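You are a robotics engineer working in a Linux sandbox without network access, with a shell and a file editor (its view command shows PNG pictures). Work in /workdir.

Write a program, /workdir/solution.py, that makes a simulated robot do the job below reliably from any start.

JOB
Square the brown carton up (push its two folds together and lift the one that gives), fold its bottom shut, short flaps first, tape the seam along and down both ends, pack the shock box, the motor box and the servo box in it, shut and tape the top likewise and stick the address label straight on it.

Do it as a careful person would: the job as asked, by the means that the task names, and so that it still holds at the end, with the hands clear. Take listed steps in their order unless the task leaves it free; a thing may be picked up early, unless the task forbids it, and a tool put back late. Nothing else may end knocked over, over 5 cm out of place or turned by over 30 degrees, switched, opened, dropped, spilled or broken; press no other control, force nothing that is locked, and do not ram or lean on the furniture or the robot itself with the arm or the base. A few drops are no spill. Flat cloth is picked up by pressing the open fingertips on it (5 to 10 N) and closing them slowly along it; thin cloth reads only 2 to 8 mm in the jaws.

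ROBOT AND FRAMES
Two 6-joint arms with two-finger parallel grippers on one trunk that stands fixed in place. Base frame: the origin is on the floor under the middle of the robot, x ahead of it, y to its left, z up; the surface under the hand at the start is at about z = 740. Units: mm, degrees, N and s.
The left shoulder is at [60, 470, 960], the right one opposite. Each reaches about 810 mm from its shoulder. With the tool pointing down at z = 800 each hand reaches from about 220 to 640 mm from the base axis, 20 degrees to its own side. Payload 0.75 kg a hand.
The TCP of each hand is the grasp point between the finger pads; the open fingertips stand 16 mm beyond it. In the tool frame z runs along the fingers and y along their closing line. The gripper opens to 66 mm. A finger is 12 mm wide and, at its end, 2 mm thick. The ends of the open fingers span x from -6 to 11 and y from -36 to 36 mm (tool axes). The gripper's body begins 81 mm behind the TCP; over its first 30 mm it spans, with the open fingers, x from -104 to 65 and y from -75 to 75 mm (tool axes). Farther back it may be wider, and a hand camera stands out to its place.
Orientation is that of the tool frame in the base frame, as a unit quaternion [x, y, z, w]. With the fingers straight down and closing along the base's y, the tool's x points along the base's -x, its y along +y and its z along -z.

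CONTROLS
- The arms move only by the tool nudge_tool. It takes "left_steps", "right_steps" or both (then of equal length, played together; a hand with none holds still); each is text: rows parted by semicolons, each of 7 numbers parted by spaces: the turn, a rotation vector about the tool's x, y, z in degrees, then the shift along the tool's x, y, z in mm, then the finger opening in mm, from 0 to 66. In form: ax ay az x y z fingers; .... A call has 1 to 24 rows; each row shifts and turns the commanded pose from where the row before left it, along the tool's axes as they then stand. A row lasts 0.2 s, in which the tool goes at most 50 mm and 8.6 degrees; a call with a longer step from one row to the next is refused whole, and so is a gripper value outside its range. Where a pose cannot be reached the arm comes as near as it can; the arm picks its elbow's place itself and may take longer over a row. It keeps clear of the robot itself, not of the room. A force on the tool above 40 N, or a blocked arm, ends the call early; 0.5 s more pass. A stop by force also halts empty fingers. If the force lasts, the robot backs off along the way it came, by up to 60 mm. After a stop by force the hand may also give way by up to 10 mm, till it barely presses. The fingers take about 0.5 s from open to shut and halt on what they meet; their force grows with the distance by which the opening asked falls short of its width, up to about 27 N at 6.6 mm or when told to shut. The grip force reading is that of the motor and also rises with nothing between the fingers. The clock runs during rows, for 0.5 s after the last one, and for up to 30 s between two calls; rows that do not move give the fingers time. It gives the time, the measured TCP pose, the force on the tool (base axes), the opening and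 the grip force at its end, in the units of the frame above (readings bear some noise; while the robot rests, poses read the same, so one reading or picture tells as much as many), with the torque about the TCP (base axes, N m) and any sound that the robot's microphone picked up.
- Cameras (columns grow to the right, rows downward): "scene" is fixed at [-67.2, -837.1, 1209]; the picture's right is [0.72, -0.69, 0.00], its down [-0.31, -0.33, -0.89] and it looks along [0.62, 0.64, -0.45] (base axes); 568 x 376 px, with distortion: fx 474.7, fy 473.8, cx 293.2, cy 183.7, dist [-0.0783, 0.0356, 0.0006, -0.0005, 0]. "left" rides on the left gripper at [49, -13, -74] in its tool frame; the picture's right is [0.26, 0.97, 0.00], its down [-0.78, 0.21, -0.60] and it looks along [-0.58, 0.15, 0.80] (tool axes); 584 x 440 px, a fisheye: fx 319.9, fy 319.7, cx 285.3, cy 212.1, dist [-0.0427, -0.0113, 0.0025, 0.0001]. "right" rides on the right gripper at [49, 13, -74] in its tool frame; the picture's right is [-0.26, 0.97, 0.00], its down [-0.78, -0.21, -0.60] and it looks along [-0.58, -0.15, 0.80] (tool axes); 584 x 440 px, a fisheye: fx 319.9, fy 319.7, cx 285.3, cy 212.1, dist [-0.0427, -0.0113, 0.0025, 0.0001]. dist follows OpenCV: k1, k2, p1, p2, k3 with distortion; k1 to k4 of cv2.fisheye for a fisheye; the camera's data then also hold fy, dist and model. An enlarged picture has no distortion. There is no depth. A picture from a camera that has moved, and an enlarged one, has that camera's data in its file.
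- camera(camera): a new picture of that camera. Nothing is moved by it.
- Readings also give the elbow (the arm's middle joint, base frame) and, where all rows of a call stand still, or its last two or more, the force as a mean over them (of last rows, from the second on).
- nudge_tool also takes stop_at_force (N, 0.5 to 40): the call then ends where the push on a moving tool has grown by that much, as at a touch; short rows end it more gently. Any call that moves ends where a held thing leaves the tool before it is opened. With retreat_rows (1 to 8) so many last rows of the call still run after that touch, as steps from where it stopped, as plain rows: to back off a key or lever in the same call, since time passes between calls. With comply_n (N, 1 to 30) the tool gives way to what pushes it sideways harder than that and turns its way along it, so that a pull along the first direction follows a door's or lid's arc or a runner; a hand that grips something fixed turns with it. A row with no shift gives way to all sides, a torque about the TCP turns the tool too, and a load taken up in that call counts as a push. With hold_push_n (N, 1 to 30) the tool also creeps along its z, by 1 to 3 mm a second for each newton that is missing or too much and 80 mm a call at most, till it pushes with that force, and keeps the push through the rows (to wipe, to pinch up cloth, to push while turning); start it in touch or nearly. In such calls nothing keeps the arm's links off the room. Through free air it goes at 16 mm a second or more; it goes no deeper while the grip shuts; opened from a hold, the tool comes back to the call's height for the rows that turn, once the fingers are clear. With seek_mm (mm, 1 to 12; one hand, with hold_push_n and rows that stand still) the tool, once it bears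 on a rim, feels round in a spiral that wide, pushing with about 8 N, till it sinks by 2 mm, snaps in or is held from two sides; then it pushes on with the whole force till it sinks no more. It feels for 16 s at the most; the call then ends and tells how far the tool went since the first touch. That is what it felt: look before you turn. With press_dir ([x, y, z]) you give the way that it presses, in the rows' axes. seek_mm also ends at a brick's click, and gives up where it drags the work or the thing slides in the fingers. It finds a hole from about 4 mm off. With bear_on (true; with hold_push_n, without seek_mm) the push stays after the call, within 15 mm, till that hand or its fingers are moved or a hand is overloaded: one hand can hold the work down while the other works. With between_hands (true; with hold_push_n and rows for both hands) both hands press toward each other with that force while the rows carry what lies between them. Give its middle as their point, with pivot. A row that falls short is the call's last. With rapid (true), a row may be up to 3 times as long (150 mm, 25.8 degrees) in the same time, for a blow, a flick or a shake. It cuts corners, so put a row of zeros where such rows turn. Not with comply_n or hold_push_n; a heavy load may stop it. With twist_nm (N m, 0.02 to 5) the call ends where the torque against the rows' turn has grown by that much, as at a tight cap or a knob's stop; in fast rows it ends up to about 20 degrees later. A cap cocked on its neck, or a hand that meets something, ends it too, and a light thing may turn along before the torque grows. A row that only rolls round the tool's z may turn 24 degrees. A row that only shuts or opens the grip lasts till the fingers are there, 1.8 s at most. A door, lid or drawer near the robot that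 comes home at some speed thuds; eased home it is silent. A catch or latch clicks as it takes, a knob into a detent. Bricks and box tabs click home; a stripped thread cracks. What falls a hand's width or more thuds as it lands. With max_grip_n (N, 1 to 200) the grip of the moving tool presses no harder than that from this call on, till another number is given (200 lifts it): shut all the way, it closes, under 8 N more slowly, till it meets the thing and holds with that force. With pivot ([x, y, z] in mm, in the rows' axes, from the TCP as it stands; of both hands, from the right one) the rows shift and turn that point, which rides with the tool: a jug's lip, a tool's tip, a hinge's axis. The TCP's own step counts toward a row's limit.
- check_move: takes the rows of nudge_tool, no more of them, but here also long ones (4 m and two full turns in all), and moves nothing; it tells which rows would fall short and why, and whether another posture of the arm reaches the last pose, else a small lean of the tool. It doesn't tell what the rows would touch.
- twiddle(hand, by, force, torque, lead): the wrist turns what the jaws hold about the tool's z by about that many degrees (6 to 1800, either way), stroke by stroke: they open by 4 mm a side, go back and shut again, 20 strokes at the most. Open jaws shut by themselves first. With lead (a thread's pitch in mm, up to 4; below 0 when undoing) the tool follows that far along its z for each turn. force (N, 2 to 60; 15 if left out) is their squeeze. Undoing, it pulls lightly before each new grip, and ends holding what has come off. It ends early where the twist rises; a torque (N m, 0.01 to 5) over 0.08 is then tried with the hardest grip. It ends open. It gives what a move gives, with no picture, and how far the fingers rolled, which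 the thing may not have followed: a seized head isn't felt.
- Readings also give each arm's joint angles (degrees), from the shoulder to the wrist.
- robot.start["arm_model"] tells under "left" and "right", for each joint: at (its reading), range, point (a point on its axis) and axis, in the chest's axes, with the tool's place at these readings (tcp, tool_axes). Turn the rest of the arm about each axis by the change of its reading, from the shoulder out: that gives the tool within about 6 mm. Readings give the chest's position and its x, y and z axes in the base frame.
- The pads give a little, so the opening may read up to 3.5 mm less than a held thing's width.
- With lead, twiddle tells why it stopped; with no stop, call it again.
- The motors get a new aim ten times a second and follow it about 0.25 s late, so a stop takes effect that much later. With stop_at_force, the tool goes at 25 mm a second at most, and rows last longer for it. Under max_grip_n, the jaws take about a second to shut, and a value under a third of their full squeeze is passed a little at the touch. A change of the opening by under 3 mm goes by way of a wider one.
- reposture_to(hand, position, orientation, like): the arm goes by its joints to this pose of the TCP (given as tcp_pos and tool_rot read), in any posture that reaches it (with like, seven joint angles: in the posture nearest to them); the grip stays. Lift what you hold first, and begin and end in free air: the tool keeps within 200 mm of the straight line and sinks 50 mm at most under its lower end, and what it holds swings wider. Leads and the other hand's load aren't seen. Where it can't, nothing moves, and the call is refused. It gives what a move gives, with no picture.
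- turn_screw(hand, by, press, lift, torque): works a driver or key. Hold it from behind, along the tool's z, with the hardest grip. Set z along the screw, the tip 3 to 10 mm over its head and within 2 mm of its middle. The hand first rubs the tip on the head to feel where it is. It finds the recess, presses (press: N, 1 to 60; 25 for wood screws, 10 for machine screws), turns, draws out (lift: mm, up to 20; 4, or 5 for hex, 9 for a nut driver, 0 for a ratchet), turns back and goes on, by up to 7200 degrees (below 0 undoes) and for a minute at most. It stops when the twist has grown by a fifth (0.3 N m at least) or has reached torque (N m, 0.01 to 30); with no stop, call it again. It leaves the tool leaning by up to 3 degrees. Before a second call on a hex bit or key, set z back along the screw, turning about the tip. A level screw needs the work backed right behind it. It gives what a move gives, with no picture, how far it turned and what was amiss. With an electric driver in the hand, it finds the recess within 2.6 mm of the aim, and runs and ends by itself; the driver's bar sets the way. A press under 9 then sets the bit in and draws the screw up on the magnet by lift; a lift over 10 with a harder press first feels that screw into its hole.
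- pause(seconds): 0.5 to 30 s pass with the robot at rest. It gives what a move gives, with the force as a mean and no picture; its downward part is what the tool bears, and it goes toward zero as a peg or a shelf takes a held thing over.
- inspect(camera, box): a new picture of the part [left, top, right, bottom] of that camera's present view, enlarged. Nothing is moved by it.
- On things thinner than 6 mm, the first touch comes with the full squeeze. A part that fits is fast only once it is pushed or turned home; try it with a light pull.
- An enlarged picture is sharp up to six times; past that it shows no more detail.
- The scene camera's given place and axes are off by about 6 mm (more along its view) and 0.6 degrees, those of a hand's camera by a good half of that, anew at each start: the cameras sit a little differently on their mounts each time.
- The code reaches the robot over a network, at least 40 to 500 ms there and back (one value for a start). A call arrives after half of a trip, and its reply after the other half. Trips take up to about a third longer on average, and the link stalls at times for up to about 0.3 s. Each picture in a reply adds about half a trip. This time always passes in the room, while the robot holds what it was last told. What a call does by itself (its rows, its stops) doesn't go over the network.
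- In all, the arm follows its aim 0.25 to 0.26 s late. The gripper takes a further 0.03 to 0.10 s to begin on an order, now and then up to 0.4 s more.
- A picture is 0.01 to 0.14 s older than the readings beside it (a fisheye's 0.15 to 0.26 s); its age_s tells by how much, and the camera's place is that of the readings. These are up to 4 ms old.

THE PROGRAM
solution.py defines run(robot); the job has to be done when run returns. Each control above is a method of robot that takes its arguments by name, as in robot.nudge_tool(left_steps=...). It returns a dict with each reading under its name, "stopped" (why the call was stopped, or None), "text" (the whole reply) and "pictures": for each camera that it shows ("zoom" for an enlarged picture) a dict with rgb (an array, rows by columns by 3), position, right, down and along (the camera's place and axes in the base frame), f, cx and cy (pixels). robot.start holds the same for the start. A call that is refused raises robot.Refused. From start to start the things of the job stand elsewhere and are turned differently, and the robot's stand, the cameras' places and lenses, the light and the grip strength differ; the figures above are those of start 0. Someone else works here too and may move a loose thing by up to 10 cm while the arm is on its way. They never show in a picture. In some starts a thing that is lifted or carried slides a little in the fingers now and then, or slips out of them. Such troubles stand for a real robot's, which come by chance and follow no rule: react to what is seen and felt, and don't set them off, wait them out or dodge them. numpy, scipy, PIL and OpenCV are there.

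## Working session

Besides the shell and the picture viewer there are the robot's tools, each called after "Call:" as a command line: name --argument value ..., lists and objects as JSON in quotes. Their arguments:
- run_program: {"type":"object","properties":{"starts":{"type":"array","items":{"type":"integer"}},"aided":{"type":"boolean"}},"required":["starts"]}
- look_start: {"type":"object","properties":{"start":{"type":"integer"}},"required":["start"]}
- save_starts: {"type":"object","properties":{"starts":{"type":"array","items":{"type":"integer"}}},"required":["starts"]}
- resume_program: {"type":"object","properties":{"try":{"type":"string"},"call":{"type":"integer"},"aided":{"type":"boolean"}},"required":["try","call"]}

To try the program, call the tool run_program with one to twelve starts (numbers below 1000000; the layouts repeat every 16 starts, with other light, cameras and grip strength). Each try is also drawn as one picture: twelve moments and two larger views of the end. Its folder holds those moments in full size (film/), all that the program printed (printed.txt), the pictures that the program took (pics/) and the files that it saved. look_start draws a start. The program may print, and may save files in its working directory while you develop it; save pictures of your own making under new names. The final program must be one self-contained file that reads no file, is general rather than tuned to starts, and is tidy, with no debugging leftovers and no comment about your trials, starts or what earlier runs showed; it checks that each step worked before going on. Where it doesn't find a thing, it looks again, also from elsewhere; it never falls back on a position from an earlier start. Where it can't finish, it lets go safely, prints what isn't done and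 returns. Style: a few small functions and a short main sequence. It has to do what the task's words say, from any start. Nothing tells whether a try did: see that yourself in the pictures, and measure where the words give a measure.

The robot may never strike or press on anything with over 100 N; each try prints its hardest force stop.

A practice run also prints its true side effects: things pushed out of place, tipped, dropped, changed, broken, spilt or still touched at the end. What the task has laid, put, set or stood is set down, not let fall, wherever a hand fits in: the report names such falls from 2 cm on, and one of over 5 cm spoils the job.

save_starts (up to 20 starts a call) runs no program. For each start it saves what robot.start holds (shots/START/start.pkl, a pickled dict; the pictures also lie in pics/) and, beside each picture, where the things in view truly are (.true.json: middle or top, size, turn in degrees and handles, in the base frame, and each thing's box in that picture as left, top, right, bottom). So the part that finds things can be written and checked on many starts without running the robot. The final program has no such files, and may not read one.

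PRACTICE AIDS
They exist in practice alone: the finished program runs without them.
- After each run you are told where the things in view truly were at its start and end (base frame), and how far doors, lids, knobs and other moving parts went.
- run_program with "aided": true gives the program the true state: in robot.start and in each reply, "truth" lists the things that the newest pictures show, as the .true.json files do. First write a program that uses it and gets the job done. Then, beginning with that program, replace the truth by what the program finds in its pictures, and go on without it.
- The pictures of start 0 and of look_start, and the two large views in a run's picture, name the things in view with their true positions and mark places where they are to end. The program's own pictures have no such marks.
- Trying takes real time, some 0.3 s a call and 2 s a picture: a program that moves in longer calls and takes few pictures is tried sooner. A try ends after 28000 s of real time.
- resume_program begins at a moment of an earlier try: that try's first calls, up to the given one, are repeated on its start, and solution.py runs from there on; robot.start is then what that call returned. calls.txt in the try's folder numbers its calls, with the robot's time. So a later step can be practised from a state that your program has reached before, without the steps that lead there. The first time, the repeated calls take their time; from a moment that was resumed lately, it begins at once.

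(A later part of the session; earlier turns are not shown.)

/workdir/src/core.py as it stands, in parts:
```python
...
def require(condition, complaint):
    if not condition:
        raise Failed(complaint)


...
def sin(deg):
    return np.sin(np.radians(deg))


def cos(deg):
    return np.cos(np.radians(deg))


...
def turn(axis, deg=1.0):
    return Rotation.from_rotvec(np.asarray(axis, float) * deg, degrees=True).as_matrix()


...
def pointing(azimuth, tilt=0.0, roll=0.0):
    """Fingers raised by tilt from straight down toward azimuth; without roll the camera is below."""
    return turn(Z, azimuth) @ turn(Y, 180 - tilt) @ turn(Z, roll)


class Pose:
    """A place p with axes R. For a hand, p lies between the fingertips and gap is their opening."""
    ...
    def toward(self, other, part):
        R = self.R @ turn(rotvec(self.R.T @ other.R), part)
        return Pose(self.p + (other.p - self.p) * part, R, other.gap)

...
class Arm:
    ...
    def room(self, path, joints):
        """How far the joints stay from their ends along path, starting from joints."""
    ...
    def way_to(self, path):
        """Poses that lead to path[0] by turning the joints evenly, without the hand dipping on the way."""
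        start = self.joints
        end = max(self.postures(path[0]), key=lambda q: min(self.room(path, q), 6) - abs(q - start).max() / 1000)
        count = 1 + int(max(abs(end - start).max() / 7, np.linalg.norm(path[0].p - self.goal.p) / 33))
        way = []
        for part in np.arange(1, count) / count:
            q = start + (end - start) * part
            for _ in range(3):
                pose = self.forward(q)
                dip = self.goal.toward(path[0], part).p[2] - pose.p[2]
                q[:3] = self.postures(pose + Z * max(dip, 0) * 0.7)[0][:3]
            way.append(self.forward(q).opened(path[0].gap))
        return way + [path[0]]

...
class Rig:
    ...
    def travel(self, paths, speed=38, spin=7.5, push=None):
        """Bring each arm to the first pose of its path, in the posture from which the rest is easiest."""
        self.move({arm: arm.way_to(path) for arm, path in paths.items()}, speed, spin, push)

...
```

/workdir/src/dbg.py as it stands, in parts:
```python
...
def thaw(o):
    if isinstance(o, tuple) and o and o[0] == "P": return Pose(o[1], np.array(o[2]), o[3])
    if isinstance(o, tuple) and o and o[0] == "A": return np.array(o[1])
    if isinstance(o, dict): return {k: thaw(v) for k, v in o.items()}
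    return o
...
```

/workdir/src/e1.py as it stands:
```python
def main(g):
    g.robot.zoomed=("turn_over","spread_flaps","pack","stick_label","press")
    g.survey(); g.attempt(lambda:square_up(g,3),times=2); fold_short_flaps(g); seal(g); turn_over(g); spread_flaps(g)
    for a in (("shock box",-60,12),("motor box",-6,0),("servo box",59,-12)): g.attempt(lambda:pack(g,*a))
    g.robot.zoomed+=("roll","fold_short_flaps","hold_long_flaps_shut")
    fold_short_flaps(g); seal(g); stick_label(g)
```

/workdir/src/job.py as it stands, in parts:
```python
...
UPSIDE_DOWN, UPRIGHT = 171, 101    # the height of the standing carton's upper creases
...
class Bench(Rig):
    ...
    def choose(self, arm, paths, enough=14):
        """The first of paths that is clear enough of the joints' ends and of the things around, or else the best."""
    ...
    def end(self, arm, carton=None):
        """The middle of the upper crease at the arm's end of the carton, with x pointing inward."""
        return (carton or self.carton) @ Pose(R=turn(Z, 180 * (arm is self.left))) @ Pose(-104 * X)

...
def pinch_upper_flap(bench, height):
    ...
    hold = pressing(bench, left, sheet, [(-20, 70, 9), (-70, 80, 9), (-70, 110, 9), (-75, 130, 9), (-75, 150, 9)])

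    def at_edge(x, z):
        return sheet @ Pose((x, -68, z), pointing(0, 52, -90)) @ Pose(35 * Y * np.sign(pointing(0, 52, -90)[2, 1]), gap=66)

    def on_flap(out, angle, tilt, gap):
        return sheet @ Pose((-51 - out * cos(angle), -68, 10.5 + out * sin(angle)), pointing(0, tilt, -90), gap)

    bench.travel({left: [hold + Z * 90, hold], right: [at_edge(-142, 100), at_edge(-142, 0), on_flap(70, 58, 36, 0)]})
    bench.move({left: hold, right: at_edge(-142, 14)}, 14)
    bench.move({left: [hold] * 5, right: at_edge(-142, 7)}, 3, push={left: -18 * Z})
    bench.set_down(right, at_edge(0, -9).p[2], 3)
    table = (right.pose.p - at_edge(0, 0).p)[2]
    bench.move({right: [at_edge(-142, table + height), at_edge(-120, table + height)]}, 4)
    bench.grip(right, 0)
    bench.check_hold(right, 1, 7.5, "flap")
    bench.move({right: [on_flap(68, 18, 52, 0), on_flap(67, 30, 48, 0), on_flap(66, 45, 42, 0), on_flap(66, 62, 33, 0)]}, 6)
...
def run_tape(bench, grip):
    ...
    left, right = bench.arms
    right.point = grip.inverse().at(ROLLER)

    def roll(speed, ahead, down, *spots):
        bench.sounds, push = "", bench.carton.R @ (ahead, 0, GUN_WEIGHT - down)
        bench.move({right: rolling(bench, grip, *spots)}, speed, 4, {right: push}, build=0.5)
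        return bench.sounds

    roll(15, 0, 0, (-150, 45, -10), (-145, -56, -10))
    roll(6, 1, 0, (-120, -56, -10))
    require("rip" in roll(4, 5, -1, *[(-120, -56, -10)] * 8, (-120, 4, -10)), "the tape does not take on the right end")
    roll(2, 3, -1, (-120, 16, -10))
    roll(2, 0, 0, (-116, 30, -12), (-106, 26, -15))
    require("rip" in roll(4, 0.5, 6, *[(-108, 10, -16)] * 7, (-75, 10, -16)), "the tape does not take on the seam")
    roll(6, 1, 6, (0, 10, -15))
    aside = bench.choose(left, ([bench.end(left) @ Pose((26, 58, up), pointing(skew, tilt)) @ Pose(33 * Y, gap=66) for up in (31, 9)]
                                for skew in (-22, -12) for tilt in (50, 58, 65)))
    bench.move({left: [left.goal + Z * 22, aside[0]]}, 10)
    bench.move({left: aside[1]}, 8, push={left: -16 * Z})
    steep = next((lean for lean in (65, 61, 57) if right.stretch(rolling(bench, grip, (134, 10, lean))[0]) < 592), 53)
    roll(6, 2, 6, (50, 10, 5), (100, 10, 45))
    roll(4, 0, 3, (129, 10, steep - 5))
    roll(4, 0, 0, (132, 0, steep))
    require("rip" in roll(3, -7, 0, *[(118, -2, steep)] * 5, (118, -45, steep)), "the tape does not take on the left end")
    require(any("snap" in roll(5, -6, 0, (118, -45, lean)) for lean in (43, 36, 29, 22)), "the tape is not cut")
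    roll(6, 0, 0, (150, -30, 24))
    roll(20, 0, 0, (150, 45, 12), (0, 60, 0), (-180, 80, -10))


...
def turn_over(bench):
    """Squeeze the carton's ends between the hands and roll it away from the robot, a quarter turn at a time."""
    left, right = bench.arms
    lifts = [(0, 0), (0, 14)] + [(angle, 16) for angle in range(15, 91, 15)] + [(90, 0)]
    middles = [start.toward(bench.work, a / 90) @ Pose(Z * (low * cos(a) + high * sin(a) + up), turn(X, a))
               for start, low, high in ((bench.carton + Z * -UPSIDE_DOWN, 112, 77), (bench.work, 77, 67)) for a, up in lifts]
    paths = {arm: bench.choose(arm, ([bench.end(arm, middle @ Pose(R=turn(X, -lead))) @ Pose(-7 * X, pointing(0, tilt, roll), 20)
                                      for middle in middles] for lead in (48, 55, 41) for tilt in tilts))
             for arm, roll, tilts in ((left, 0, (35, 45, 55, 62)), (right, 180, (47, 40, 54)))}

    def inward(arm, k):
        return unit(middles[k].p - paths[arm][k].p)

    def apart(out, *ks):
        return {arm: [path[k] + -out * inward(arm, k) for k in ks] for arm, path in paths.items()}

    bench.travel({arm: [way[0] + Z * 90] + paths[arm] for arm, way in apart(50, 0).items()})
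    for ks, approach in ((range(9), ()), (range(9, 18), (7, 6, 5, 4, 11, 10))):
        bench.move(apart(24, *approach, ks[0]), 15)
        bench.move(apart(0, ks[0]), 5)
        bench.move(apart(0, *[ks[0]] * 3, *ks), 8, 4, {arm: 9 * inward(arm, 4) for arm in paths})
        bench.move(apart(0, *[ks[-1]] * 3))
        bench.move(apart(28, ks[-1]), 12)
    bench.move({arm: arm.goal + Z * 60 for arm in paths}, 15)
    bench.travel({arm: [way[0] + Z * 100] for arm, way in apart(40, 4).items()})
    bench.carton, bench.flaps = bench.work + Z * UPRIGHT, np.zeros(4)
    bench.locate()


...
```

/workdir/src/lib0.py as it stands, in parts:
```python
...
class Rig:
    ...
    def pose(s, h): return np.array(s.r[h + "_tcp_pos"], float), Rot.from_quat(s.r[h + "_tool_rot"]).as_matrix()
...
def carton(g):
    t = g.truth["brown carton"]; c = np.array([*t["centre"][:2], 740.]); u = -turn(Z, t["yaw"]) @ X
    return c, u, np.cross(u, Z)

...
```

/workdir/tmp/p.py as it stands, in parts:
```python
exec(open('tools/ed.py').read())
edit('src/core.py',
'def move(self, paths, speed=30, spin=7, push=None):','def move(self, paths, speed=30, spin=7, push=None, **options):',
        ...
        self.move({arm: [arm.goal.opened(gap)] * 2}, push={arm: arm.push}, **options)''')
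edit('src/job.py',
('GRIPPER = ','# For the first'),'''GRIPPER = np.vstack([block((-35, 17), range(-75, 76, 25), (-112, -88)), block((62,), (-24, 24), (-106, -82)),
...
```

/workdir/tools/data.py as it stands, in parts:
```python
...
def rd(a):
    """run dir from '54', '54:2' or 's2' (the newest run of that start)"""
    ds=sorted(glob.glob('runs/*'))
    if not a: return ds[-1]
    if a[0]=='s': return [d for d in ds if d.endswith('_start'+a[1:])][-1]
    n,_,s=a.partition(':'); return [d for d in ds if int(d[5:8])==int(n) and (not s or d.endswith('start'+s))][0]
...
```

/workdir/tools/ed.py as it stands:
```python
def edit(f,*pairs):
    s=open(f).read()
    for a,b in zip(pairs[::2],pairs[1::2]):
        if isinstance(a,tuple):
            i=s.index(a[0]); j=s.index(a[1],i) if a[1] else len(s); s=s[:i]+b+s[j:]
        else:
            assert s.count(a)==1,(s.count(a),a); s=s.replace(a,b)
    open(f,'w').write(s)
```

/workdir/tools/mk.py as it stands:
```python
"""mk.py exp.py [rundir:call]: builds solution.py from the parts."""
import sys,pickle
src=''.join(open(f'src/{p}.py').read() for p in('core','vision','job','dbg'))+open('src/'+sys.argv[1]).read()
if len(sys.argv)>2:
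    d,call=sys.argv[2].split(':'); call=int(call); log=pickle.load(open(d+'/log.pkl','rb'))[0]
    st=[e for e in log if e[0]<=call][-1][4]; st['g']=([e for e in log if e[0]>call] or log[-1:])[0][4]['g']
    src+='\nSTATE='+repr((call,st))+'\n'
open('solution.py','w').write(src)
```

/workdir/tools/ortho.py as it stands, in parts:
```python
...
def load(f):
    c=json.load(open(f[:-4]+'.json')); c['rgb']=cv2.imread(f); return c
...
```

View /workdir/tmp/m.jpg

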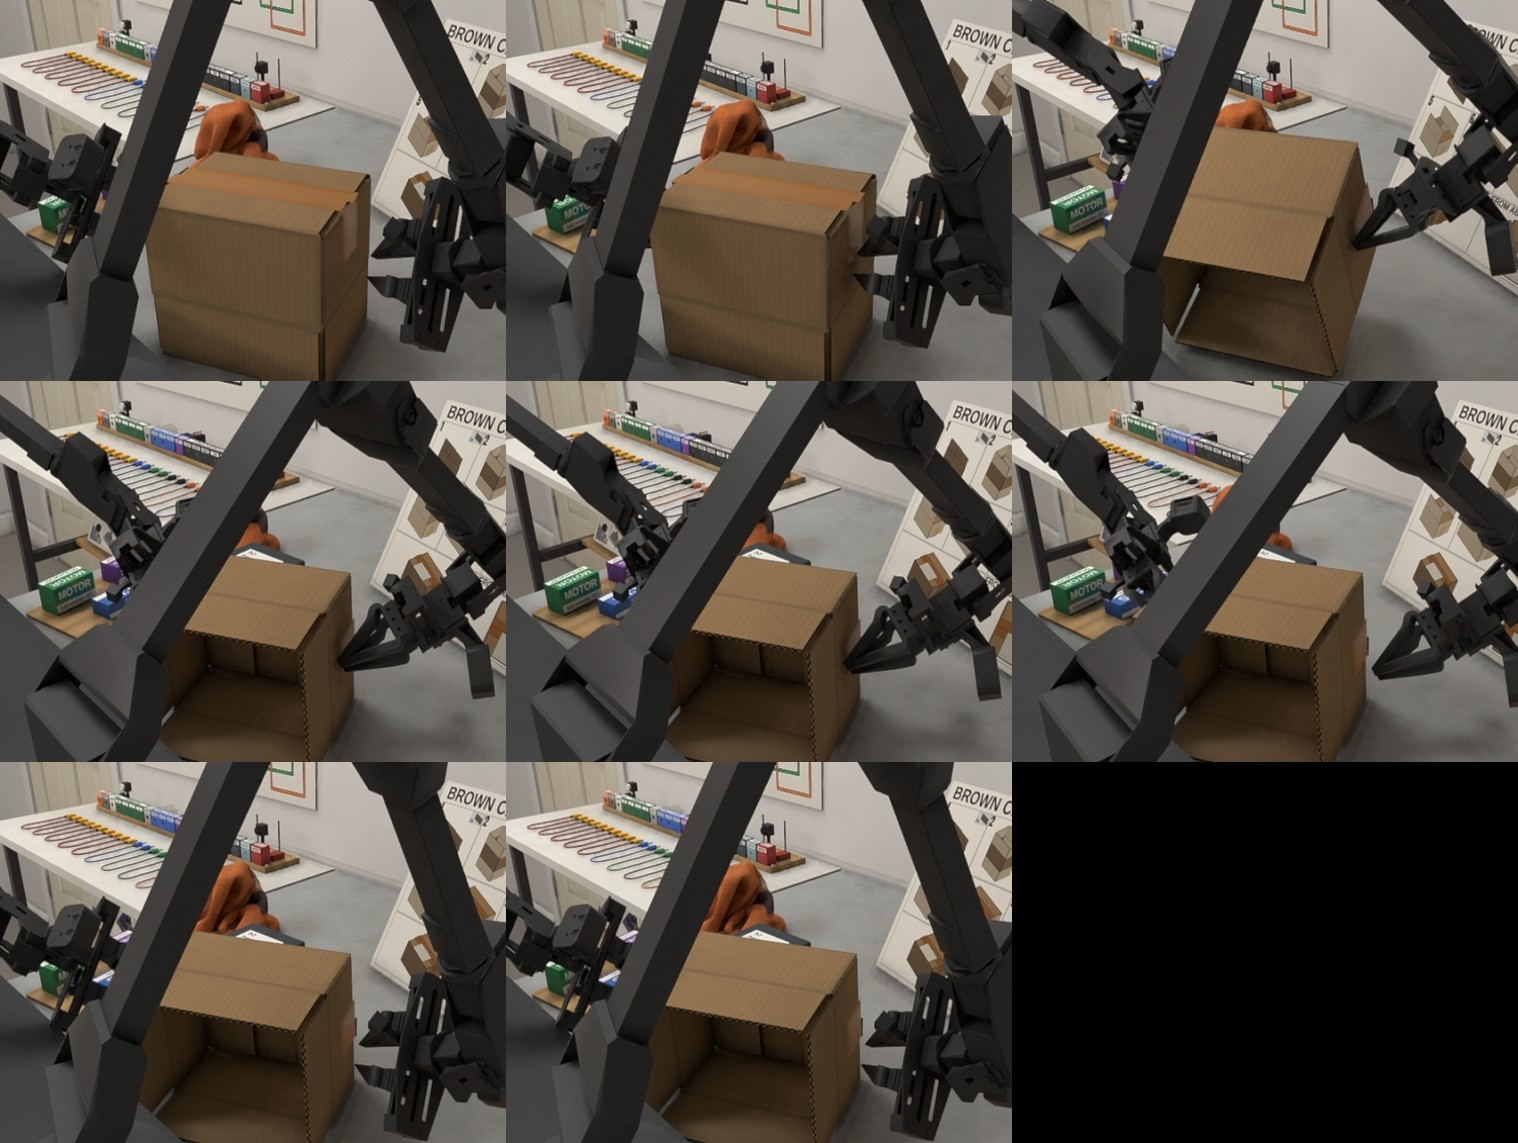

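```bash
cd /workdir && python3 - <<'E'
import sys; sys.path.insert(0,'tools')
from data import *
for r in ('60:3','60:0','60:9','60:15'):
    log=pickle.load(open(rd(r)+'/log.pkl','rb'))[0]
    print(r,thaw(log[50][4]['right'])['offsets'],thaw(log[50][4]['left'])['offsets'])
    for e in log:
        if e[1]=='nudge_tool' and e[5][0] in('pinch_upper_flap:765','square_up:783','square_up:784','square_up:786','square_up:791') and r in('60:3','60:0'): print(e[0],e[5][0],np.delete(e[3]['right_joint angles'],2))
E
```

```text
60:3 [-1.2 -0.4  0.2  1.4  1.1  4.6] [ 1.1 -0.5  0.1 -0.1 -2.5 -1.6]
61 pinch_upper_flap:765 [ 27.4  27.1 150.9  21.7 -50.  -96.5]
63 square_up:783 [  50.4   -0.9  150.8   64.5  -65.9 -175.4]
60:0 [ 0.9 -0.  -0.1 -1.2 -0.  -0.4] [-0.6 -0.4  0.4  1.2  1.  -2. ]
61 pinch_upper_flap:765 [  24.4   27.2  153.3 -152.4   51.2   90.7]
63 square_up:783 [  65.7   16.1  128.5 -101.6   84.4  -51.6]
64 square_up:784 [  62.4   29.9  136.  -108.2   76.5   44.7]
65 square_up:784 [  60.9   29.5  134.9 -107.6   66.5   55.6]
67 square_up:786 [ 60.3   2.7 137.9 -96.1  68.7   9.3]
68 square_up:791 [ 32.3  10.7  87.2   4.3  91.6 -71.4]
60:9 [ 0.2 -0.2  0.4 -0.6 -0.7  0.1] [ 0.4  0.  -0.1  0.  -1.  -3.3]
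60:15 [-1.7 -0.3  0.   3.5  0.7  1.2] [ 0.7 -0.2  0.  -0.5 -1.7 -3.6]
```

```bash
cd /workdir && python3 - <<'E'
import sys; sys.path.insert(0,'tools')
from ed import edit
edit('src/core.py','key=lambda q: min(self.room(path, q), 6) - abs(q - start).max() / 1000)','key=lambda q: min(self.room(path, q), 4))')
edit('src/job.py',
'''    bench.travel({left: [hold + Z * 90, hold], right: [at_edge(-142, 100), at_edge(-142, 0), on_flap(70, 58, 36, 0)]})''',
'''    raised = sheet @ Pose((-60, 110, 260), turn(X, -108) @ pointing(0, 80, -90))
    bench.travel({left: [hold + Z * 90, hold], right: [at_edge(-142, 100), at_edge(-142, 0), on_flap(70, 58, 36, 0), raised]})''',
('    roll(15, 0, 0, (-150, 45, -10)','    aside = bench.choose'),
'''    roll(15, 0, 0, (-150, 45, -10))
    for force in (8, 10, 12):
        roll(12, 0, 0, (-145, 0, -10), (-145, -54, -10), (-124, -54, -10))
        if roll(4, force, -1, *[(-120, -54, -10)] * 15, (-120, 2, -10)).count("rip") > 1:
            break
    require("rip" in bench.sounds, "the tape does not take on the right end")
    roll(2, 4, -1, (-120, 16, -10), (-120, 27, -10))
    roll(3, 0, 0, (-96, 27, -14))
    require("rip" in roll(4, 0.5, 6, *[(-99, 10, -16)] * 7, (-78, 10, -16)), "the tape does not take on the seam")
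    require((right.goal.p - right.pose.p) @ bench.carton.R @ X < 8, "the roller has slipped off the edge")
    require("rip" in roll(6, 1, 6, (0, 10, -15)), "the tape does not take on the seam")
''',
('    middles = [start.toward(bench.work','    paths = {arm: bench.choose(arm, ([bench.end(arm, middle'),
'''    middles = [start.toward(bench.work, a / 90) @ Pose(Z * (low * cos(a) + high * sin(a) + up), turn(X, a))
               for start, low, high in ((bench.carton + Z * -UPSIDE_DOWN, 116, 77), (bench.work, 110, 63)) for a, up in lifts]
''',
'bench.carton, bench.flaps = bench.work + Z * UPRIGHT, np.zeros(4)','bench.carton, bench.flaps = bench.work @ Pose((0, 33, UPRIGHT)), np.zeros(4)',
'(118, -45, steep)), "the tape does not take on the left end")','(118, -43, steep)), "the tape does not take on the left end")',
'roll(3, -7, 0,','roll(3, -8, 0,')
E
python3 tools/mk.py e1.py; GAM=50 python3 tools/dry.py | cut -c1-260 | grep -v "^pack:"
```

```text
0:W-267,1204s,467  1:W-225,1198s,459  2:W-225,1212s,468  3:W-278,1154s,443  4:W-225,1222s,469  5:W-262,1188s,456  6:W-211,1222s,467  7:W-230,1206s,466  8:W-225,1215s,469  9:W-211,1218s,467  10:W-225,1218s,470  11:W-270,1157s,444  12:W-261,1196s,458  13:W-253,1
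stick_label:1121 0 | L/merit=0:0 15:1;
turn_over:1048 911 | R/housing/gun=4@2,3,5,6,8,9,13;
raising_gun:944 put_gun_back:1007 0 | R/merit=6:2 9:2;
turn_over:1046 911 | R/housing/gun=6:8 9:8;
turn_over:1047 911 | R/housing/gun=6:8 9:8;
raising_gun:944 take_gun:951 0 | R/merit=6:3 9:2;
put_gun_bac:1009 seal:1018 911 | R/LIMIT=[ -1 11 106 0 61 173]@9;
put_gun_bac:1009 seal:1018 841 | R/LIMIT=[ -1 11 106 0 61 173]@9;
travel:291 stick_label:1136 841 | L/JUMP=[51 31 83 77 1 30]@9;
pressing:719 pinch_upper_flap:744 0 | L/merit=15:0;
pinch_upper:754 square_up:776 None | L/finger/motor=15:1; L/LIMIT=[ 69 69 42 -39 30 53]@15;
pinch_upper:755 square_up:776 None | L/LIMIT=[ 69 69 46 -38 31 53]@15; L/finger/motor=15:1;
pinch_upper:768 square_up:776 None | L/LIMIT=[ 69 69 45 -38 31 53]@15; L/finger/motor=15:1;
stick_label:1135 841 | L/LIMIT=[ 56 68 51 71 -37 33]@15;
```

```bash
cd /workdir && sed -i 's/(bench.work, 110, 63))/(bench.work, 110, 67))/; s/bench.move(apart(28, ks\[-1\]), 12)/bench.move(apart(22, ks[-1]), 12)/' src/job.py && python3 tools/mk.py e1.py
```

```text
(no output)
```

Call:
run_program --starts '[9,3,0,15]' --aided true

```text
start 9: the program ran to its end; ended at 561 s after 224 calls; force stops 1, the hardest at 41 N; side effects: none; picture: runs/061_start9/film.png
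truly, at the start (base frame, mm): brown carton middle [398.0, -119.0, 742.0], turned -89.0 degrees; shock box middle [346.0, 209.0, 758.0], turned 100.0 degrees; brown carton inside top [353.0, -120.0, 818.0], turned -89.0 degrees; motor box middle [415.0, 282.0, 767.0], turned 100.0 degrees; servo box middle [435.0, 168.0, 762.0], turned 100.0 degrees; address label middle [581.0, 99.0, 815.0], turned -93.0 degrees; brown carton left bottom flap middle [312.0, -91.0, 748.0], turned to 0.0 degrees (shut 90.0, open 0.0); brown carton front bottom flap middle [309.0, -121.0, 742.0], turned to 0.0 degrees (shut 90.0, open 0.0); brown carton left wall middle [397.0, -89.0, 748.0], turned to 2.0 degrees (shut 90.0, open 0.0); spares board middle [386.0, 226.0, 743.0], turned 100.0 degrees; brown carton back bottom flap middle [312.0, -271.0, 751.0], turned to 0.0 degrees (shut 90.0, open 0.0); brown carton back wall middle [401.0, -269.0, 751.0], turned to 178.0 degrees (shut 90.0, open 0.0); brown carton left top flap middle [482.0, -88.0, 748.0], turned to 0.0 degrees (shut 90.0, open 0.0); brown carton front top flap middle [486.0, -118.0, 742.0], turned to 0.0 degrees (shut 90.0, open 0.0); brown carton back top flap middle [490.0, -267.0, 751.0], turned to 0.0 degrees (shut 90.0, open 0.0); label feeder middle [607.0, 98.0, 777.0], turned -93.0 degrees
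truly, at the end (base frame, mm): brown carton middle [309.0, -238.0, 866.0], turned -61.0 degrees; shock box middle [346.0, 209.0, 758.0], turned 100.0 degrees; brown carton inside top [377.0, -202.0, 911.0], turned -61.0 degrees; motor box middle [415.0, 282.0, 767.0], turned 100.0 degrees; servo box middle [435.0, 168.0, 762.0], turned 100.0 degrees; address label middle [581.0, 99.0, 815.0], turned -93.0 degrees; brown carton right bottom flap middle [412.0, -264.0, 912.0], turned to 92.1 degrees (shut 90.0, open 0.0); brown carton right wall middle [429.0, -298.0, 866.0], turned to 87.4 degrees (shut 90.0, open 0.0); brown carton front bottom flap middle [343.0, -220.0, 917.0], turned to 90.5 degrees (shut 90.0, open 0.0); brown carton back bottom flap middle [414.0, -189.0, 917.0], turned to 90.1 degrees (shut 90.0, open 0.0); brown carton right top flap middle [429.0, -298.0, 781.0], turned to 1.4 degrees (shut 90.0, open 0.0); brown carton front top flap middle [307.0, -239.0, 778.0], turned to -3.4 degrees (shut 90.0, open 0.0); brown carton back wall middle [447.0, -171.0, 866.0], turned to 92.6 degrees (shut 90.0, open 0.0); brown carton left bottom flap middle [344.0, -145.0, 909.0], turned to 97.0 degrees (shut 90.0, open 0.0); red tape gun middle [446.0, -458.0, 769.0], turned 5.0 degrees; brown carton back top flap middle [448.0, -170.0, 778.0], turned to -0.4 degrees (shut 90.0, open 0.0)
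truly, parts that move: brown carton left bottom flap turns from 90 (shut) to 0 (open) degrees: 0 at the start, 0 to 158.4 on the way, 97 at the end; brown carton front bottom flap turns from 90 (shut) to 0 (open) degrees: 0 at the start, -2 to 90.5 on the way, 90.5 at the end; brown carton left wall turns from 90 (shut) to 0 (open) degrees: 2 at the start, 2 to 135 on the way, 87.4 at the end; brown carton back bottom flap turns from 90 (shut) to 0 (open) degrees: 0 at the start, -54.9 to 90.4 on the way, 90.1 at the end; brown carton back wall turns from 90 (shut) to 0 (open) degrees: 178 at the start, 45 to 178 on the way, 92.6 at the end; brown carton left top flap turns from 90 (shut) to 0 (open) degrees: 0 at the start, 0 to 2.1 on the way, 1.4 at the end; brown carton front top flap turns from 90 (shut) to 0 (open) degrees: 0 at the start, -3.4 to 2.6 on the way, -3.4 at the end; brown carton back top flap turns from 90 (shut) to 0 (open) degrees: 0 at the start, -0.4 to 4.2 on the way, -0.4 at the end

start 3: the program ran to its end; ended at 598 s after 247 calls; force stops 0; side effects: none; picture: runs/061_start3/film.png
truly, at the start (base frame, mm): brown carton middle [430.0, -216.0, 742.0], turned -72.0 degrees; shock box middle [395.0, 44.0, 758.0], turned 92.0 degrees; brown carton inside top [388.0, -230.0, 818.0], turned -72.0 degrees; motor box middle [473.0, 106.0, 767.0], turned 92.0 degrees; servo box middle [477.0, -9.0, 762.0], turned 92.0 degrees; address label middle [608.0, -36.0, 815.0], turned -120.0 degrees; spares board middle [436.0, 55.0, 743.0], turned 92.0 degrees; brown carton left bottom flap middle [340.0, -213.0, 748.0], turned to 0.0 degrees (shut 90.0, open 0.0); brown carton front bottom flap middle [346.0,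 -243.0, 742.0], turned to 0.0 degrees (shut 90.0, open 0.0); brown carton left wall middle [421.0, -187.0, 748.0], turned to 2.0 degrees (shut 90.0, open 0.0); brown carton back bottom flap middle [392.0, -386.0, 751.0], turned to 0.0 degrees (shut 90.0, open 0.0); brown carton back wall middle [477.0, -358.0, 751.0], turned to 178.0 degrees (shut 90.0, open 0.0); brown carton left top flap middle [501.0, -161.0, 748.0], turned to 0.0 degrees (shut 90.0, open 0.0); brown carton front top flap middle [515.0, -188.0, 742.0], turned to 0.0 degrees (shut 90.0, open 0.0); brown carton back top flap middle [561.0, -331.0, 751.0], turned to 0.0 degrees (shut 90.0, open 0.0); label feeder middle [631.0, -49.0, 777.0], turned -120.0 degrees
truly, at the end (base frame, mm): brown carton middle [600.0, -167.0, 792.0], turned -54.0 degrees; shock box middle [395.0, 44.0, 758.0], turned 92.0 degrees; brown carton inside top [538.0, -212.0, 748.0], turned -54.0 degrees; motor box middle [473.0, 106.0, 767.0], turned 92.0 degrees; servo box middle [477.0, -9.0, 762.0], turned 92.0 degrees; address label middle [608.0, -36.0, 815.0], turned -120.0 degrees; brown carton left top flap middle [461.0, -107.0, 867.0], turned to -44.1 degrees (shut 90.0, open 0.0); spares board middle [436.0, 55.0, 743.0], turned 92.0 degrees; brown carton left wall middle [477.0, -128.0, 793.0], turned to 87.4 degrees (shut 90.0, open 0.0); brown carton front top flap middle [601.0, -167.0, 881.0], turned to -1.2 degrees (shut 90.0, open 0.0); brown carton back top flap middle [475.0, -266.0, 881.0], turned to -8.8 degrees (shut 90.0, open 0.0)
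truly, parts that move: brown carton left bottom flap turns from 90 (shut) to 0 (open) degrees: 0 at the start, 0 to 140.9 on the way, 89.7 at the end; brown carton front bottom flap turns from 90 (shut) to 0 (open) degrees: 0 at the start, -2.3 to 90.3 on the way, 89.9 at the end; brown carton left wall turns from 90 (shut) to 0 (open) degrees: 2 at the start, 2 to 135 on the way, 87.4 at the end; brown carton back bottom flap turns from 90 (shut) to 0 (open) degrees: 0 at the start, -50.7 to 90.3 on the way, 89.9 at the end; brown carton back wall turns from 90 (shut) to 0 (open) degrees: 178 at the start, 45 to 178 on the way, 92.6 at the end; brown carton left top flap turns from 90 (shut) to 0 (open) degrees: 0 at the start, -76.7 to 1 on the way, -44.1 at the end; brown carton front top flap turns from 90 (shut) to 0 (open) degrees: 0 at the start, -10.2 to 2.1 on the way, -1.2 at the end; brown carton back top flap turns from 90 (shut) to 0 (open) degrees: 0 at the start, -20.4 to 12.5 on the way, -8.8 at the end

start 0: the program ran to its end; ended at 611 s after 248 calls; force stops 0; side effects: none; picture: runs/061_start0/film.png
truly, at the start (base frame, mm): brown carton middle [462.0, -292.0, 742.0], turned -91.0 degrees; shock box middle [380.0, 93.0, 758.0], turned -168.0 degrees; brown carton inside top [417.0, -292.0, 818.0], turned -91.0 degrees; motor box middle [304.0, 158.0, 767.0], turned -168.0 degrees; servo box middle [418.0, 183.0, 762.0], turned -168.0 degrees; address label middle [492.0, -67.0, 815.0], turned -84.0 degrees; spares board middle [361.0, 132.0, 743.0], turned -168.0 degrees; brown carton left bottom flap middle [377.0, -261.0, 748.0], turned to 0.0 degrees (shut 90.0, open 0.0); brown carton front bottom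 flap middle [373.0, -291.0, 742.0], turned to 0.0 degrees (shut 90.0, open 0.0); brown carton left wall middle [462.0, -262.0, 748.0], turned to 2.0 degrees (shut 90.0, open 0.0); brown carton back bottom flap middle [371.0, -441.0, 751.0], turned to 0.0 degrees (shut 90.0, open 0.0); label feeder middle [518.0, -64.0, 777.0], turned -84.0 degrees; brown carton back wall middle [459.0, -442.0, 751.0], turned to 178.0 degrees (shut 90.0, open 0.0); brown carton right bottom flap middle [374.0, -471.0, 744.0], turned to -0.0 degrees (shut 90.0, open 0.0); brown carton left top flap middle [547.0, -264.0, 748.0], turned to 0.0 degrees (shut 90.0, open 0.0); brown carton right wall middle [459.0, -473.0, 744.0], turned to 2.0 degrees (shut 90.0, open 0.0)
truly, at the end (base frame, mm): brown carton middle [545.0, -230.0, 792.0], turned -77.0 degrees; shock box middle [380.0, 93.0, 758.0], turned -168.0 degrees; brown carton inside top [470.0, -248.0, 748.0], turned -77.0 degrees; motor box middle [304.0, 158.0, 767.0], turned -168.0 degrees; servo box middle [418.0, 183.0, 762.0], turned -168.0 degrees; address label middle [492.0, -67.0, 815.0], turned -84.0 degrees; brown carton left top flap middle [439.0, -121.0, 867.0], turned to -43.8 degrees (shut 90.0, open 0.0); brown carton right top flap middle [502.0, -381.0, 866.0], turned to -45.0 degrees (shut 90.0, open 0.0); brown carton back top flap middle [392.0, -273.0, 881.0], turned to -7.9 degrees (shut 90.0, open 0.0); spares board middle [361.0, 132.0, 743.0], turned -168.0 degrees; brown carton left wall middle [446.0, -147.0, 793.0], turned to 87.4 degrees (shut 90.0, open 0.0); label feeder middle [518.0, -64.0, 777.0], turned -84.0 degrees; brown carton front top flap middle [546.0, -230.0, 881.0], turned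 to -1.2 degrees (shut 90.0, open 0.0); red tape gun middle [405.0, -648.0, 769.0], turned 1.0 degrees
truly, parts that move: brown carton left bottom flap turns from 90 (shut) to 0 (open) degrees: 0 at the start, 0 to 154.8 on the way, 90 at the end; brown carton front bottom flap turns from 90 (shut) to 0 (open) degrees: 0 at the start, -2.4 to 90.4 on the way, 90 at the end; brown carton left wall turns from 90 (shut) to 0 (open) degrees: 2 at the start, 2 to 135 on the way, 87.4 at the end; brown carton back bottom flap turns from 90 (shut) to 0 (open) degrees: 0 at the start, -50.7 to 90.3 on the way, 89.9 at the end; brown carton back wall turns from 90 (shut) to 0 (open) degrees: 178 at the start, 45 to 178 on the way, 92.6 at the end; brown carton right bottom flap turns from 90 (shut) to 0 (open) degrees: -0 at the start, -0 to 150.9 on the way, 89.7 at the end; brown carton left top flap turns from 90 (shut) to 0 (open) degrees: 0 at the start, -77 to 0.7 on the way, -43.8 at the end; brown carton right wall turns from 90 (shut) to 0 (open) degrees: 2 at the start, 2 to 135 on the way, 87.4 at the end

start 15: the program ran to its end; ended at 438 s after 178 calls; force stops 0; side effects: none; picture: runs/061_start15/film.png
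truly, at the start (base frame, mm): shock box middle [464.0, -8.0, 758.0], turned -81.0 degrees; brown carton inside top [443.0, -324.0, 818.0], turned -84.0 degrees; motor box middle [395.0, -80.0, 767.0], turned -81.0 degrees; servo box middle [376.0, 35.0, 762.0], turned -81.0 degrees; address label middle [611.0, -78.0, 815.0], turned -91.0 degrees; brown carton back bottom flap middle [415.0, -478.0, 751.0], turned to 0.0 degrees (shut 90.0, open 0.0); brown carton front bottom flap middle [399.0, -329.0, 742.0], turned to 0.0 degrees (shut 90.0, open 0.0); brown carton left bottom flap middle [400.0, -299.0, 748.0], turned to 0.0 degrees (shut 90.0, open 0.0); brown carton back wall middle [503.0, -469.0, 751.0], turned to 178.0 degrees (shut 90.0, open 0.0); brown carton left wall middle [485.0, -290.0, 748.0], turned to 2.0 degrees (shut 90.0, open 0.0); brown carton back top flap middle [592.0, -460.0, 751.0], turned to 0.0 degrees (shut 90.0, open 0.0); brown carton left top flap middle [569.0, -281.0, 748.0], turned to 0.0 degrees (shut 90.0, open 0.0); brown carton front top flap middle [576.0, -311.0, 742.0], turned to 0.0 degrees (shut 90.0, open 0.0); spares board middle [424.0, -24.0, 743.0], turned -81.0 degrees; red tape gun middle [503.0, -643.0, 769.0], turned 1.0 degrees
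truly, at the end (base frame, mm): brown carton middle [320.0, -340.0, 866.0], turned -57.0 degrees; shock box middle [464.0, -6.0, 758.0], turned -81.0 degrees; brown carton inside top [385.0, -298.0, 911.0], turned -57.0 degrees; motor box middle [395.0, -78.0, 767.0], turned -81.0 degrees; servo box middle [376.0, 37.0, 762.0], turned -81.0 degrees; address label middle [611.0, -78.0, 815.0], turned -91.0 degrees; brown carton left bottom flap middle [348.0, -244.0, 912.0], turned to 91.7 degrees (shut 90.0, open 0.0); brown carton right bottom flap middle [425.0, -357.0, 913.0], turned to 90.6 degrees (shut 90.0, open 0.0); brown carton front bottom flap middle [352.0, -319.0, 917.0], turned to 90.2 degrees (shut 90.0, open 0.0); brown carton left wall middle [328.0, -211.0, 866.0], turned to 87.4 degrees (shut 90.0, open 0.0); brown carton back bottom flap middle [420.0, -282.0, 917.0], turned to 90.3 degrees (shut 90.0, open 0.0); brown carton right wall middle [445.0, -390.0, 866.0], turned to 87.4 degrees (shut 90.0, open 0.0); brown carton back wall middle [452.0, -261.0, 866.0], turned to 92.6 degrees (shut 90.0, open 0.0); brown carton left top flap middle [328.0, -211.0, 782.0], turned to 1.2 degrees (shut 90.0, open 0.0); spares board middle [424.0, -22.0, 743.0], turned -81.0 degrees; brown carton right top flap middle [445.0, -390.0, 782.0], turned to 0.0 degrees (shut 90.0, open 0.0)
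truly, parts that move: brown carton back bottom flap turns from 90 (shut) to 0 (open) degrees: 0 at the start, -56.5 to 90.4 on the way, 90.3 at the end; brown carton front bottom flap turns from 90 (shut) to 0 (open) degrees: 0 at the start, -2.9 to 90.4 on the way, 90.2 at the end; brown carton left bottom flap turns from 90 (shut) to 0 (open) degrees: 0 at the start, 0 to 153.1 on the way, 91.7 at the end; brown carton back wall turns from 90 (shut) to 0 (open) degrees: 178 at the start, 45 to 178 on the way, 92.6 at the end; brown carton left wall turns from 90 (shut) to 0 (open) degrees: 2 at the start, 2 to 135 on the way, 87.4 at the end; brown carton back top flap turns from 90 (shut) to 0 (open) degrees: 0 at the start, -0.2 to 6.1 on the way, 0.1 at the end; brown carton left top flap turns from 90 (shut) to 0 (open) degrees: 0 at the start, 0 to 2.5 on the way, 1.2 at the end; brown carton front top flap turns from 90 (shut) to 0 (open) degrees: 0 at the start, -4.2 to 3.9 on the way, 0.6 at the end
```

```bash
cd /workdir; for s in 9 3 0 15; do python3 tools/v.py 61:$s t 138 999 | cut -c1-170 | uniq -w 12; done
```

```text
runs/061_start9 FAILED stopped in row 12 (right hand): the force on the tool passed its limit at 41 N (the readings are from after the stop); the commanded pose is now th
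140 fit take_gun:963 seal:1017 [50.8 12.4 -2.1] q0.59
143 x roll:976 run_tape:982 heard: rip
144 x roll:976 run_tape:982 heard: rip
147 x roll:976 run_tape:987 heard: rip, rip
148 x roll:976 run_tape:989 heard: rip, rip
151 x roll:976 run_tape:995 heard: rip, rip, rip
152 x roll:976 run_tape:995 heard: rip
155 x roll:976 run_tape:998 heard: rip
156 x roll:976 run_tape:999 heard: snap
172 fit locate:682 seal:1020 [ 366.7 -219.5 117.7 -0.4 90. 90. 90. 147.2] q0.66 true [ 364. -217.] 118 @172
206 fit locate:682 turn_over:1052 [ 372.6 -217.6 118. 2.1 -8.4 -1.2 0.1 -0.2] q0.85 true [ 369. -210.] 118 @206
220 fit locate:682 spread_flaps:912 [ 374.4 -221.4 117.9 1.9 -43.9 -1.7 -54.3 -1. ] q0.73 true [ 370. -213.] 118 @220
222 x bend_long_fl:867 spread_flaps:913 stopped in row 12 (right hand): the force on the tool passed its limit at 41 N (the readings are from after the stop); the command
223 FAIL check_reply:281 bend_long_fl:867 ('stopped in row 12 (right hand): the force on the tool passed its limit at 41 N (the readings are from after the stop); the com
runs/061_start3 FAILED the far flap has sprung back
138 fit take_gun:963 seal:1017 [51. 7.9 -3.7] q0.55
141 fit take_gun:963 seal:1017 [49.7 13.1 -2.6] q0.53
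144 x roll:976 run_tape:982 heard: rip
145 x roll:976 run_tape:982 heard: rip, rip
148 x roll:976 run_tape:987 heard: rip, rip, rip
149 x roll:976 run_tape:989 heard: rip, rip
152 x roll:976 run_tape:995 heard: rip, rip
153 x roll:976 run_tape:995 heard: rip, rip
156 x roll:976 run_tape:998 heard: rip, rip, rip
157 x roll:976 run_tape:999 heard: snap
173 fit locate:682 seal:1020 [ 386.9 -294.3 116.4 -0.5 90. 90. 90. 93.9] q0.59 true [ 385. -287.] 118 @173
207 fit locate:682 turn_over:1052 [ 350.9 -288.8 114. -4.5 -0.1 -1.3 -0.9 -1.8] q0.78 true [ 350. -282.] 115 @207
221 fit locate:682 spread_flaps:912 [ 350.2 -287.5 113.1 -4.9 -44.6 -1.1 -46.3 -4.4] q0.77 true [ 349. -280.] 114 @221
242 fit locate:682 spread_flaps:923 [ 375.3 -278.3 108.1 4.3 -41. -9. -32.2 -51.4] q0.04 true [ 538. -212.] 126 @242
246 fit locate:682 spread_flaps:923 [ 544.5 -223. 126.4 -3.2 -49. -36.8 -41.7 -1.9] q0.57 true [ 538. -212.] 126 @246
246 FAIL require:19 spread_flaps:924 ('the far flap has sprung back',)
runs/061_start0 FAILED the far flap has sprung back
139 fit take_gun:963 seal:1017 [52.3 4.8 -2.4] q0.42
142 fit take_gun:963 seal:1017 [50.3 11.1 0.6] q0.65
145 x roll:976 run_tape:982 heard: rip
146 x roll:976 run_tape:982 heard: rip
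149 x roll:976 run_tape:987 heard: rip, rip, rip
150 x roll:976 run_tape:989 heard: rip, rip
153 x roll:976 run_tape:995 heard: rip, rip, rip
154 x roll:976 run_tape:995 heard: rip
157 x roll:976 run_tape:998 heard: rip, rip, rip
158 x roll:976 run_tape:999 heard: snap
174 fit locate:682 seal:1020 [ 353.6 -278.1 117.1 0. 90. 72.2 90. 90. ] q0.69 true [ 353. -276.] 117 @174
208 fit locate:682 turn_over:1052 [ 334.5 -278.2 114. -4.7 -3.7 -2. -20.1 -4.9] q0.67 true [ 335. -275.] 114 @208
222 fit locate:682 spread_flaps:912 [ 332.7 -275.1 113.3 -3.6 -46.5 -2.3 -48. -0.4] q0.78 true [ 333. -273.] 113 @222
243 fit locate:682 spread_flaps:923 [ 464.5 -252.5 102.7 -4.5 -38. -24.9 -22.1 -8.1] q0.43 true [ 470. -248.] 103 @243
247 fit locate:682 spread_flaps:923 [ 469.3 -250.9 103.4 -5.7 -44.6 -27. -43.6 -3.6] q0.52 true [ 470. -248.] 103 @247
247 FAIL require:19 spread_flaps:924 ('the far flap has sprung back',)
runs/061_start15 FAILED the tape does not hold the flaps
140 fit take_gun:963 seal:1017 [49.8 0.4 -1.3] q0.54
143 fit take_gun:963 seal:1017 [50.2 8.1 -3.7] q0.66
146 x roll:976 run_tape:982 heard: rip
147 x roll:976 run_tape:982 heard: rip, rip
150 x roll:976 run_tape:987 heard: rip, rip
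151 x roll:976 run_tape:989 heard: rip, rip, rip
154 x roll:976 run_tape:995 heard: rip, rip, rip
155 x roll:976 run_tape:995 heard: rip
156 x roll:976 run_tape:995 heard: rip
159 x roll:976 run_tape:998 heard: rip
161 x roll:976 run_tape:999 heard: snap
177 fit locate:682 seal:1020 [ 384.5 -303.3 122.3 1.7 90. 90. 90. 66. ] q0.70 true [ 385. -298.] 123 @177
177 FAIL require:19 seal:1021 ('the tape does not hold the flaps',)
```

```bash
cd /workdir && python3 tools/v.py 61:9 m 173 200 | cut -c1-200; python3 tools/v.py 61:9 z 173 200 4 && cp tmp/m.jpg tmp/m1.jpg; python3 tools/v.py 61:0 m 224 239; python3 tools/v.py 61:0 z 209 240 4
```

```text
173 455s travel:291 turn_over:1042 L[ 304 -59 1001] e[-1.9 1.1 -2.2] a1 g19.9 f[-2 6 -1] R[ 444 -367 963] e[-0.2 0.2 -0.5] a0 g20.6 f[ 0 -1 2]
174 458s travel:291 turn_over:1042 L[292 -77 946] e[-2.1 -0. -2.2] a0 g19.9 f[0 2 0] R[ 442 -362 946] e[ 0.5 -0.2 -0.8] a0 g20.6 f[ 0 -1 2]
175 460s turn_over:1044 L[ 304 -100 856] e[-0.1 0.9 -2.9] a1 g19.9 f[-1 6 2] R[ 429 -339 856] e[0.9 2.1 0.4] a0 g20.6 f[0 0 2]
177 462s turn_over:1045 L[ 315 -121 856] e[-0.8 2.4 -3.9] a1 g19.9 f[-2 10 1] R[ 418 -318 856] e[ 2.2 -0.5 -1.1] a1 g20.4 f[ 6 -3 -4]
179 467s turn_over:1046 L[ 324 -114 871] e[ 3.3 -0.8 -0.3] a1 g19.9 f[-4 10 2] R[ 422 -313 871] e[ 0.9 -5.5 0.6] a1 g20.6 f[ -1 -11 0]
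181 470s turn_over:1046 L[ 326 -111 817] e[ 3.6 1.1 -2. ] a1 g19.9 f[-8 14 3] R[ 424 -311 817] e[ 2.1 -2.7 0.1] a0 g20.6 f[ 1 -11 2]
183 472s turn_over:1047 L[ 326 -111 817] e[ 3.5 1.2 -2.7] a1 g19.9 f[-3 5 2] R[ 424 -311 817] e[ 2.7 -3. -2. ] a0 g20.3 f[-6 -2 2]
185 473s turn_over:1048 L[317 -91 817] e[ 0.6 1.2 -6. ] a0 g19.9 f[ 5 -7 -4] R[ 433 -331 817] e[ 1.1 -0.6 -1.2] a0 g20.5 f[-7 0 1]
187 478s turn_over:1044 L[316 -90 850] e[-0.9 0.3 -2.2] a0 g19.9 f[0 4 1] R[ 434 -332 850] e[2.5 1.1 0.5] a0 g20.5 f[1 0 2]
189 480s turn_over:1045 L[ 326 -111 850] e[-0.3 0.6 -3.8] a1 g19.9 f[-2 11 0] R[ 424 -311 850] e[ 3.9 -0.8 -1.7] a0 g20.5 f[ 5 -2 -4]
191 486s turn_over:1046 L[ 326 -111 859] e[4.4 0.2 0.6] a1 g19.9 f[-4 10 2] R[ 424 -311 859] e[ 1.6 -4.6 0.3] a1 g20.5 f[ -1 -11 1]
193 489s turn_over:1046 L[ 326 -111 807] e[ 3.7 1. -2.1] a1 g19.9 f[-8 14 2] R[ 424 -311 807] e[ 1.6 -2.1 1.1] a0 g20.5 f[ 0 -10 2]
195 491s turn_over:1047 L[ 326 -111 807] e[ 2.5 1.2 -2.3] a0 g19.9 f[-5 5 2] R[ 424 -311 807] e[ 2.5 -2.1 -1.4] a1 g20.5 f[ 0 -1 1]
197 492s turn_over:1048 L[317 -91 807] e[ 0.1 0.9 -5.7] a1 g19.9 f[ 5 -6 -4] R[ 433 -331 807] e[ 1.2 -0.8 -0.6] a0 g20.6 f[-7 -1 2]
199 494s turn_over:1049 L[317 -91 867] e[ 0.3 0.5 -3.2] a0 g19.9 f[ 4 -3 -3] R[ 433 -331 867] e[ 0.4 -0.4 -1.3] a0 g20.6 f[ 3 0 -3]
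13 pictures
224 556s bend_long_fl:867 R[ 291 -374 896] e[-0. -0.7 -1.9] a0 g2.6 f[0 0 2]
225 558s bend_long_fl:869 R[ 325 -365 896] e[ 0.4 -1.6 -1.1] a0 g2.6 f[-3 1 -1]
226 560s bend_long_fl:870 R[ 308 -373 893] e[ 0.5 -2.7 -0.8] a2 g2.5 f[ 2 -4 6]
228 572s travel:291 spread_flaps:917 L[ 366 -176 984] e[-1.4 2.5 -3.6] a1 g0.0 f[-4 9 -2]
229 574s travel:291 spread_flaps:917 L[ 371 -194 970] e[-1.9 2.3 -3.6] a1 g0.0 f[-4 10 0]
230 580s spread_flaps:918 L[ 446 -158 856] e[-32.4 -15.7 -0.4] a3 g0.0 f[-8 2 10]
232 581s spread_flaps:918 L[ 447 -157 834] e[-31.9 -18.1 7.5] a3 g0.0 f[-10 3 14]
235 592s spread_flaps:920 L[ 442 -160 967] e[-30.9 -11.7 -45.5] a5 g0.0 f[ 1 -11 -11]
237 595s spread_flaps:921 R[ 322 -422 938] e[-0.2 0. -1.7] a0 g18.5 f[ 0 1 -4]
239 600s travel:291 locate:679 L[ 373 -80 1038] e[-0.7 0.9 -4.8] a1 g66.1 f[ 5 -6 0] R[ 376 -492 1064] e[-1.3 -0.3 -0.4] a0 g65.9 f[-4 3 -1]
6 pictures
```

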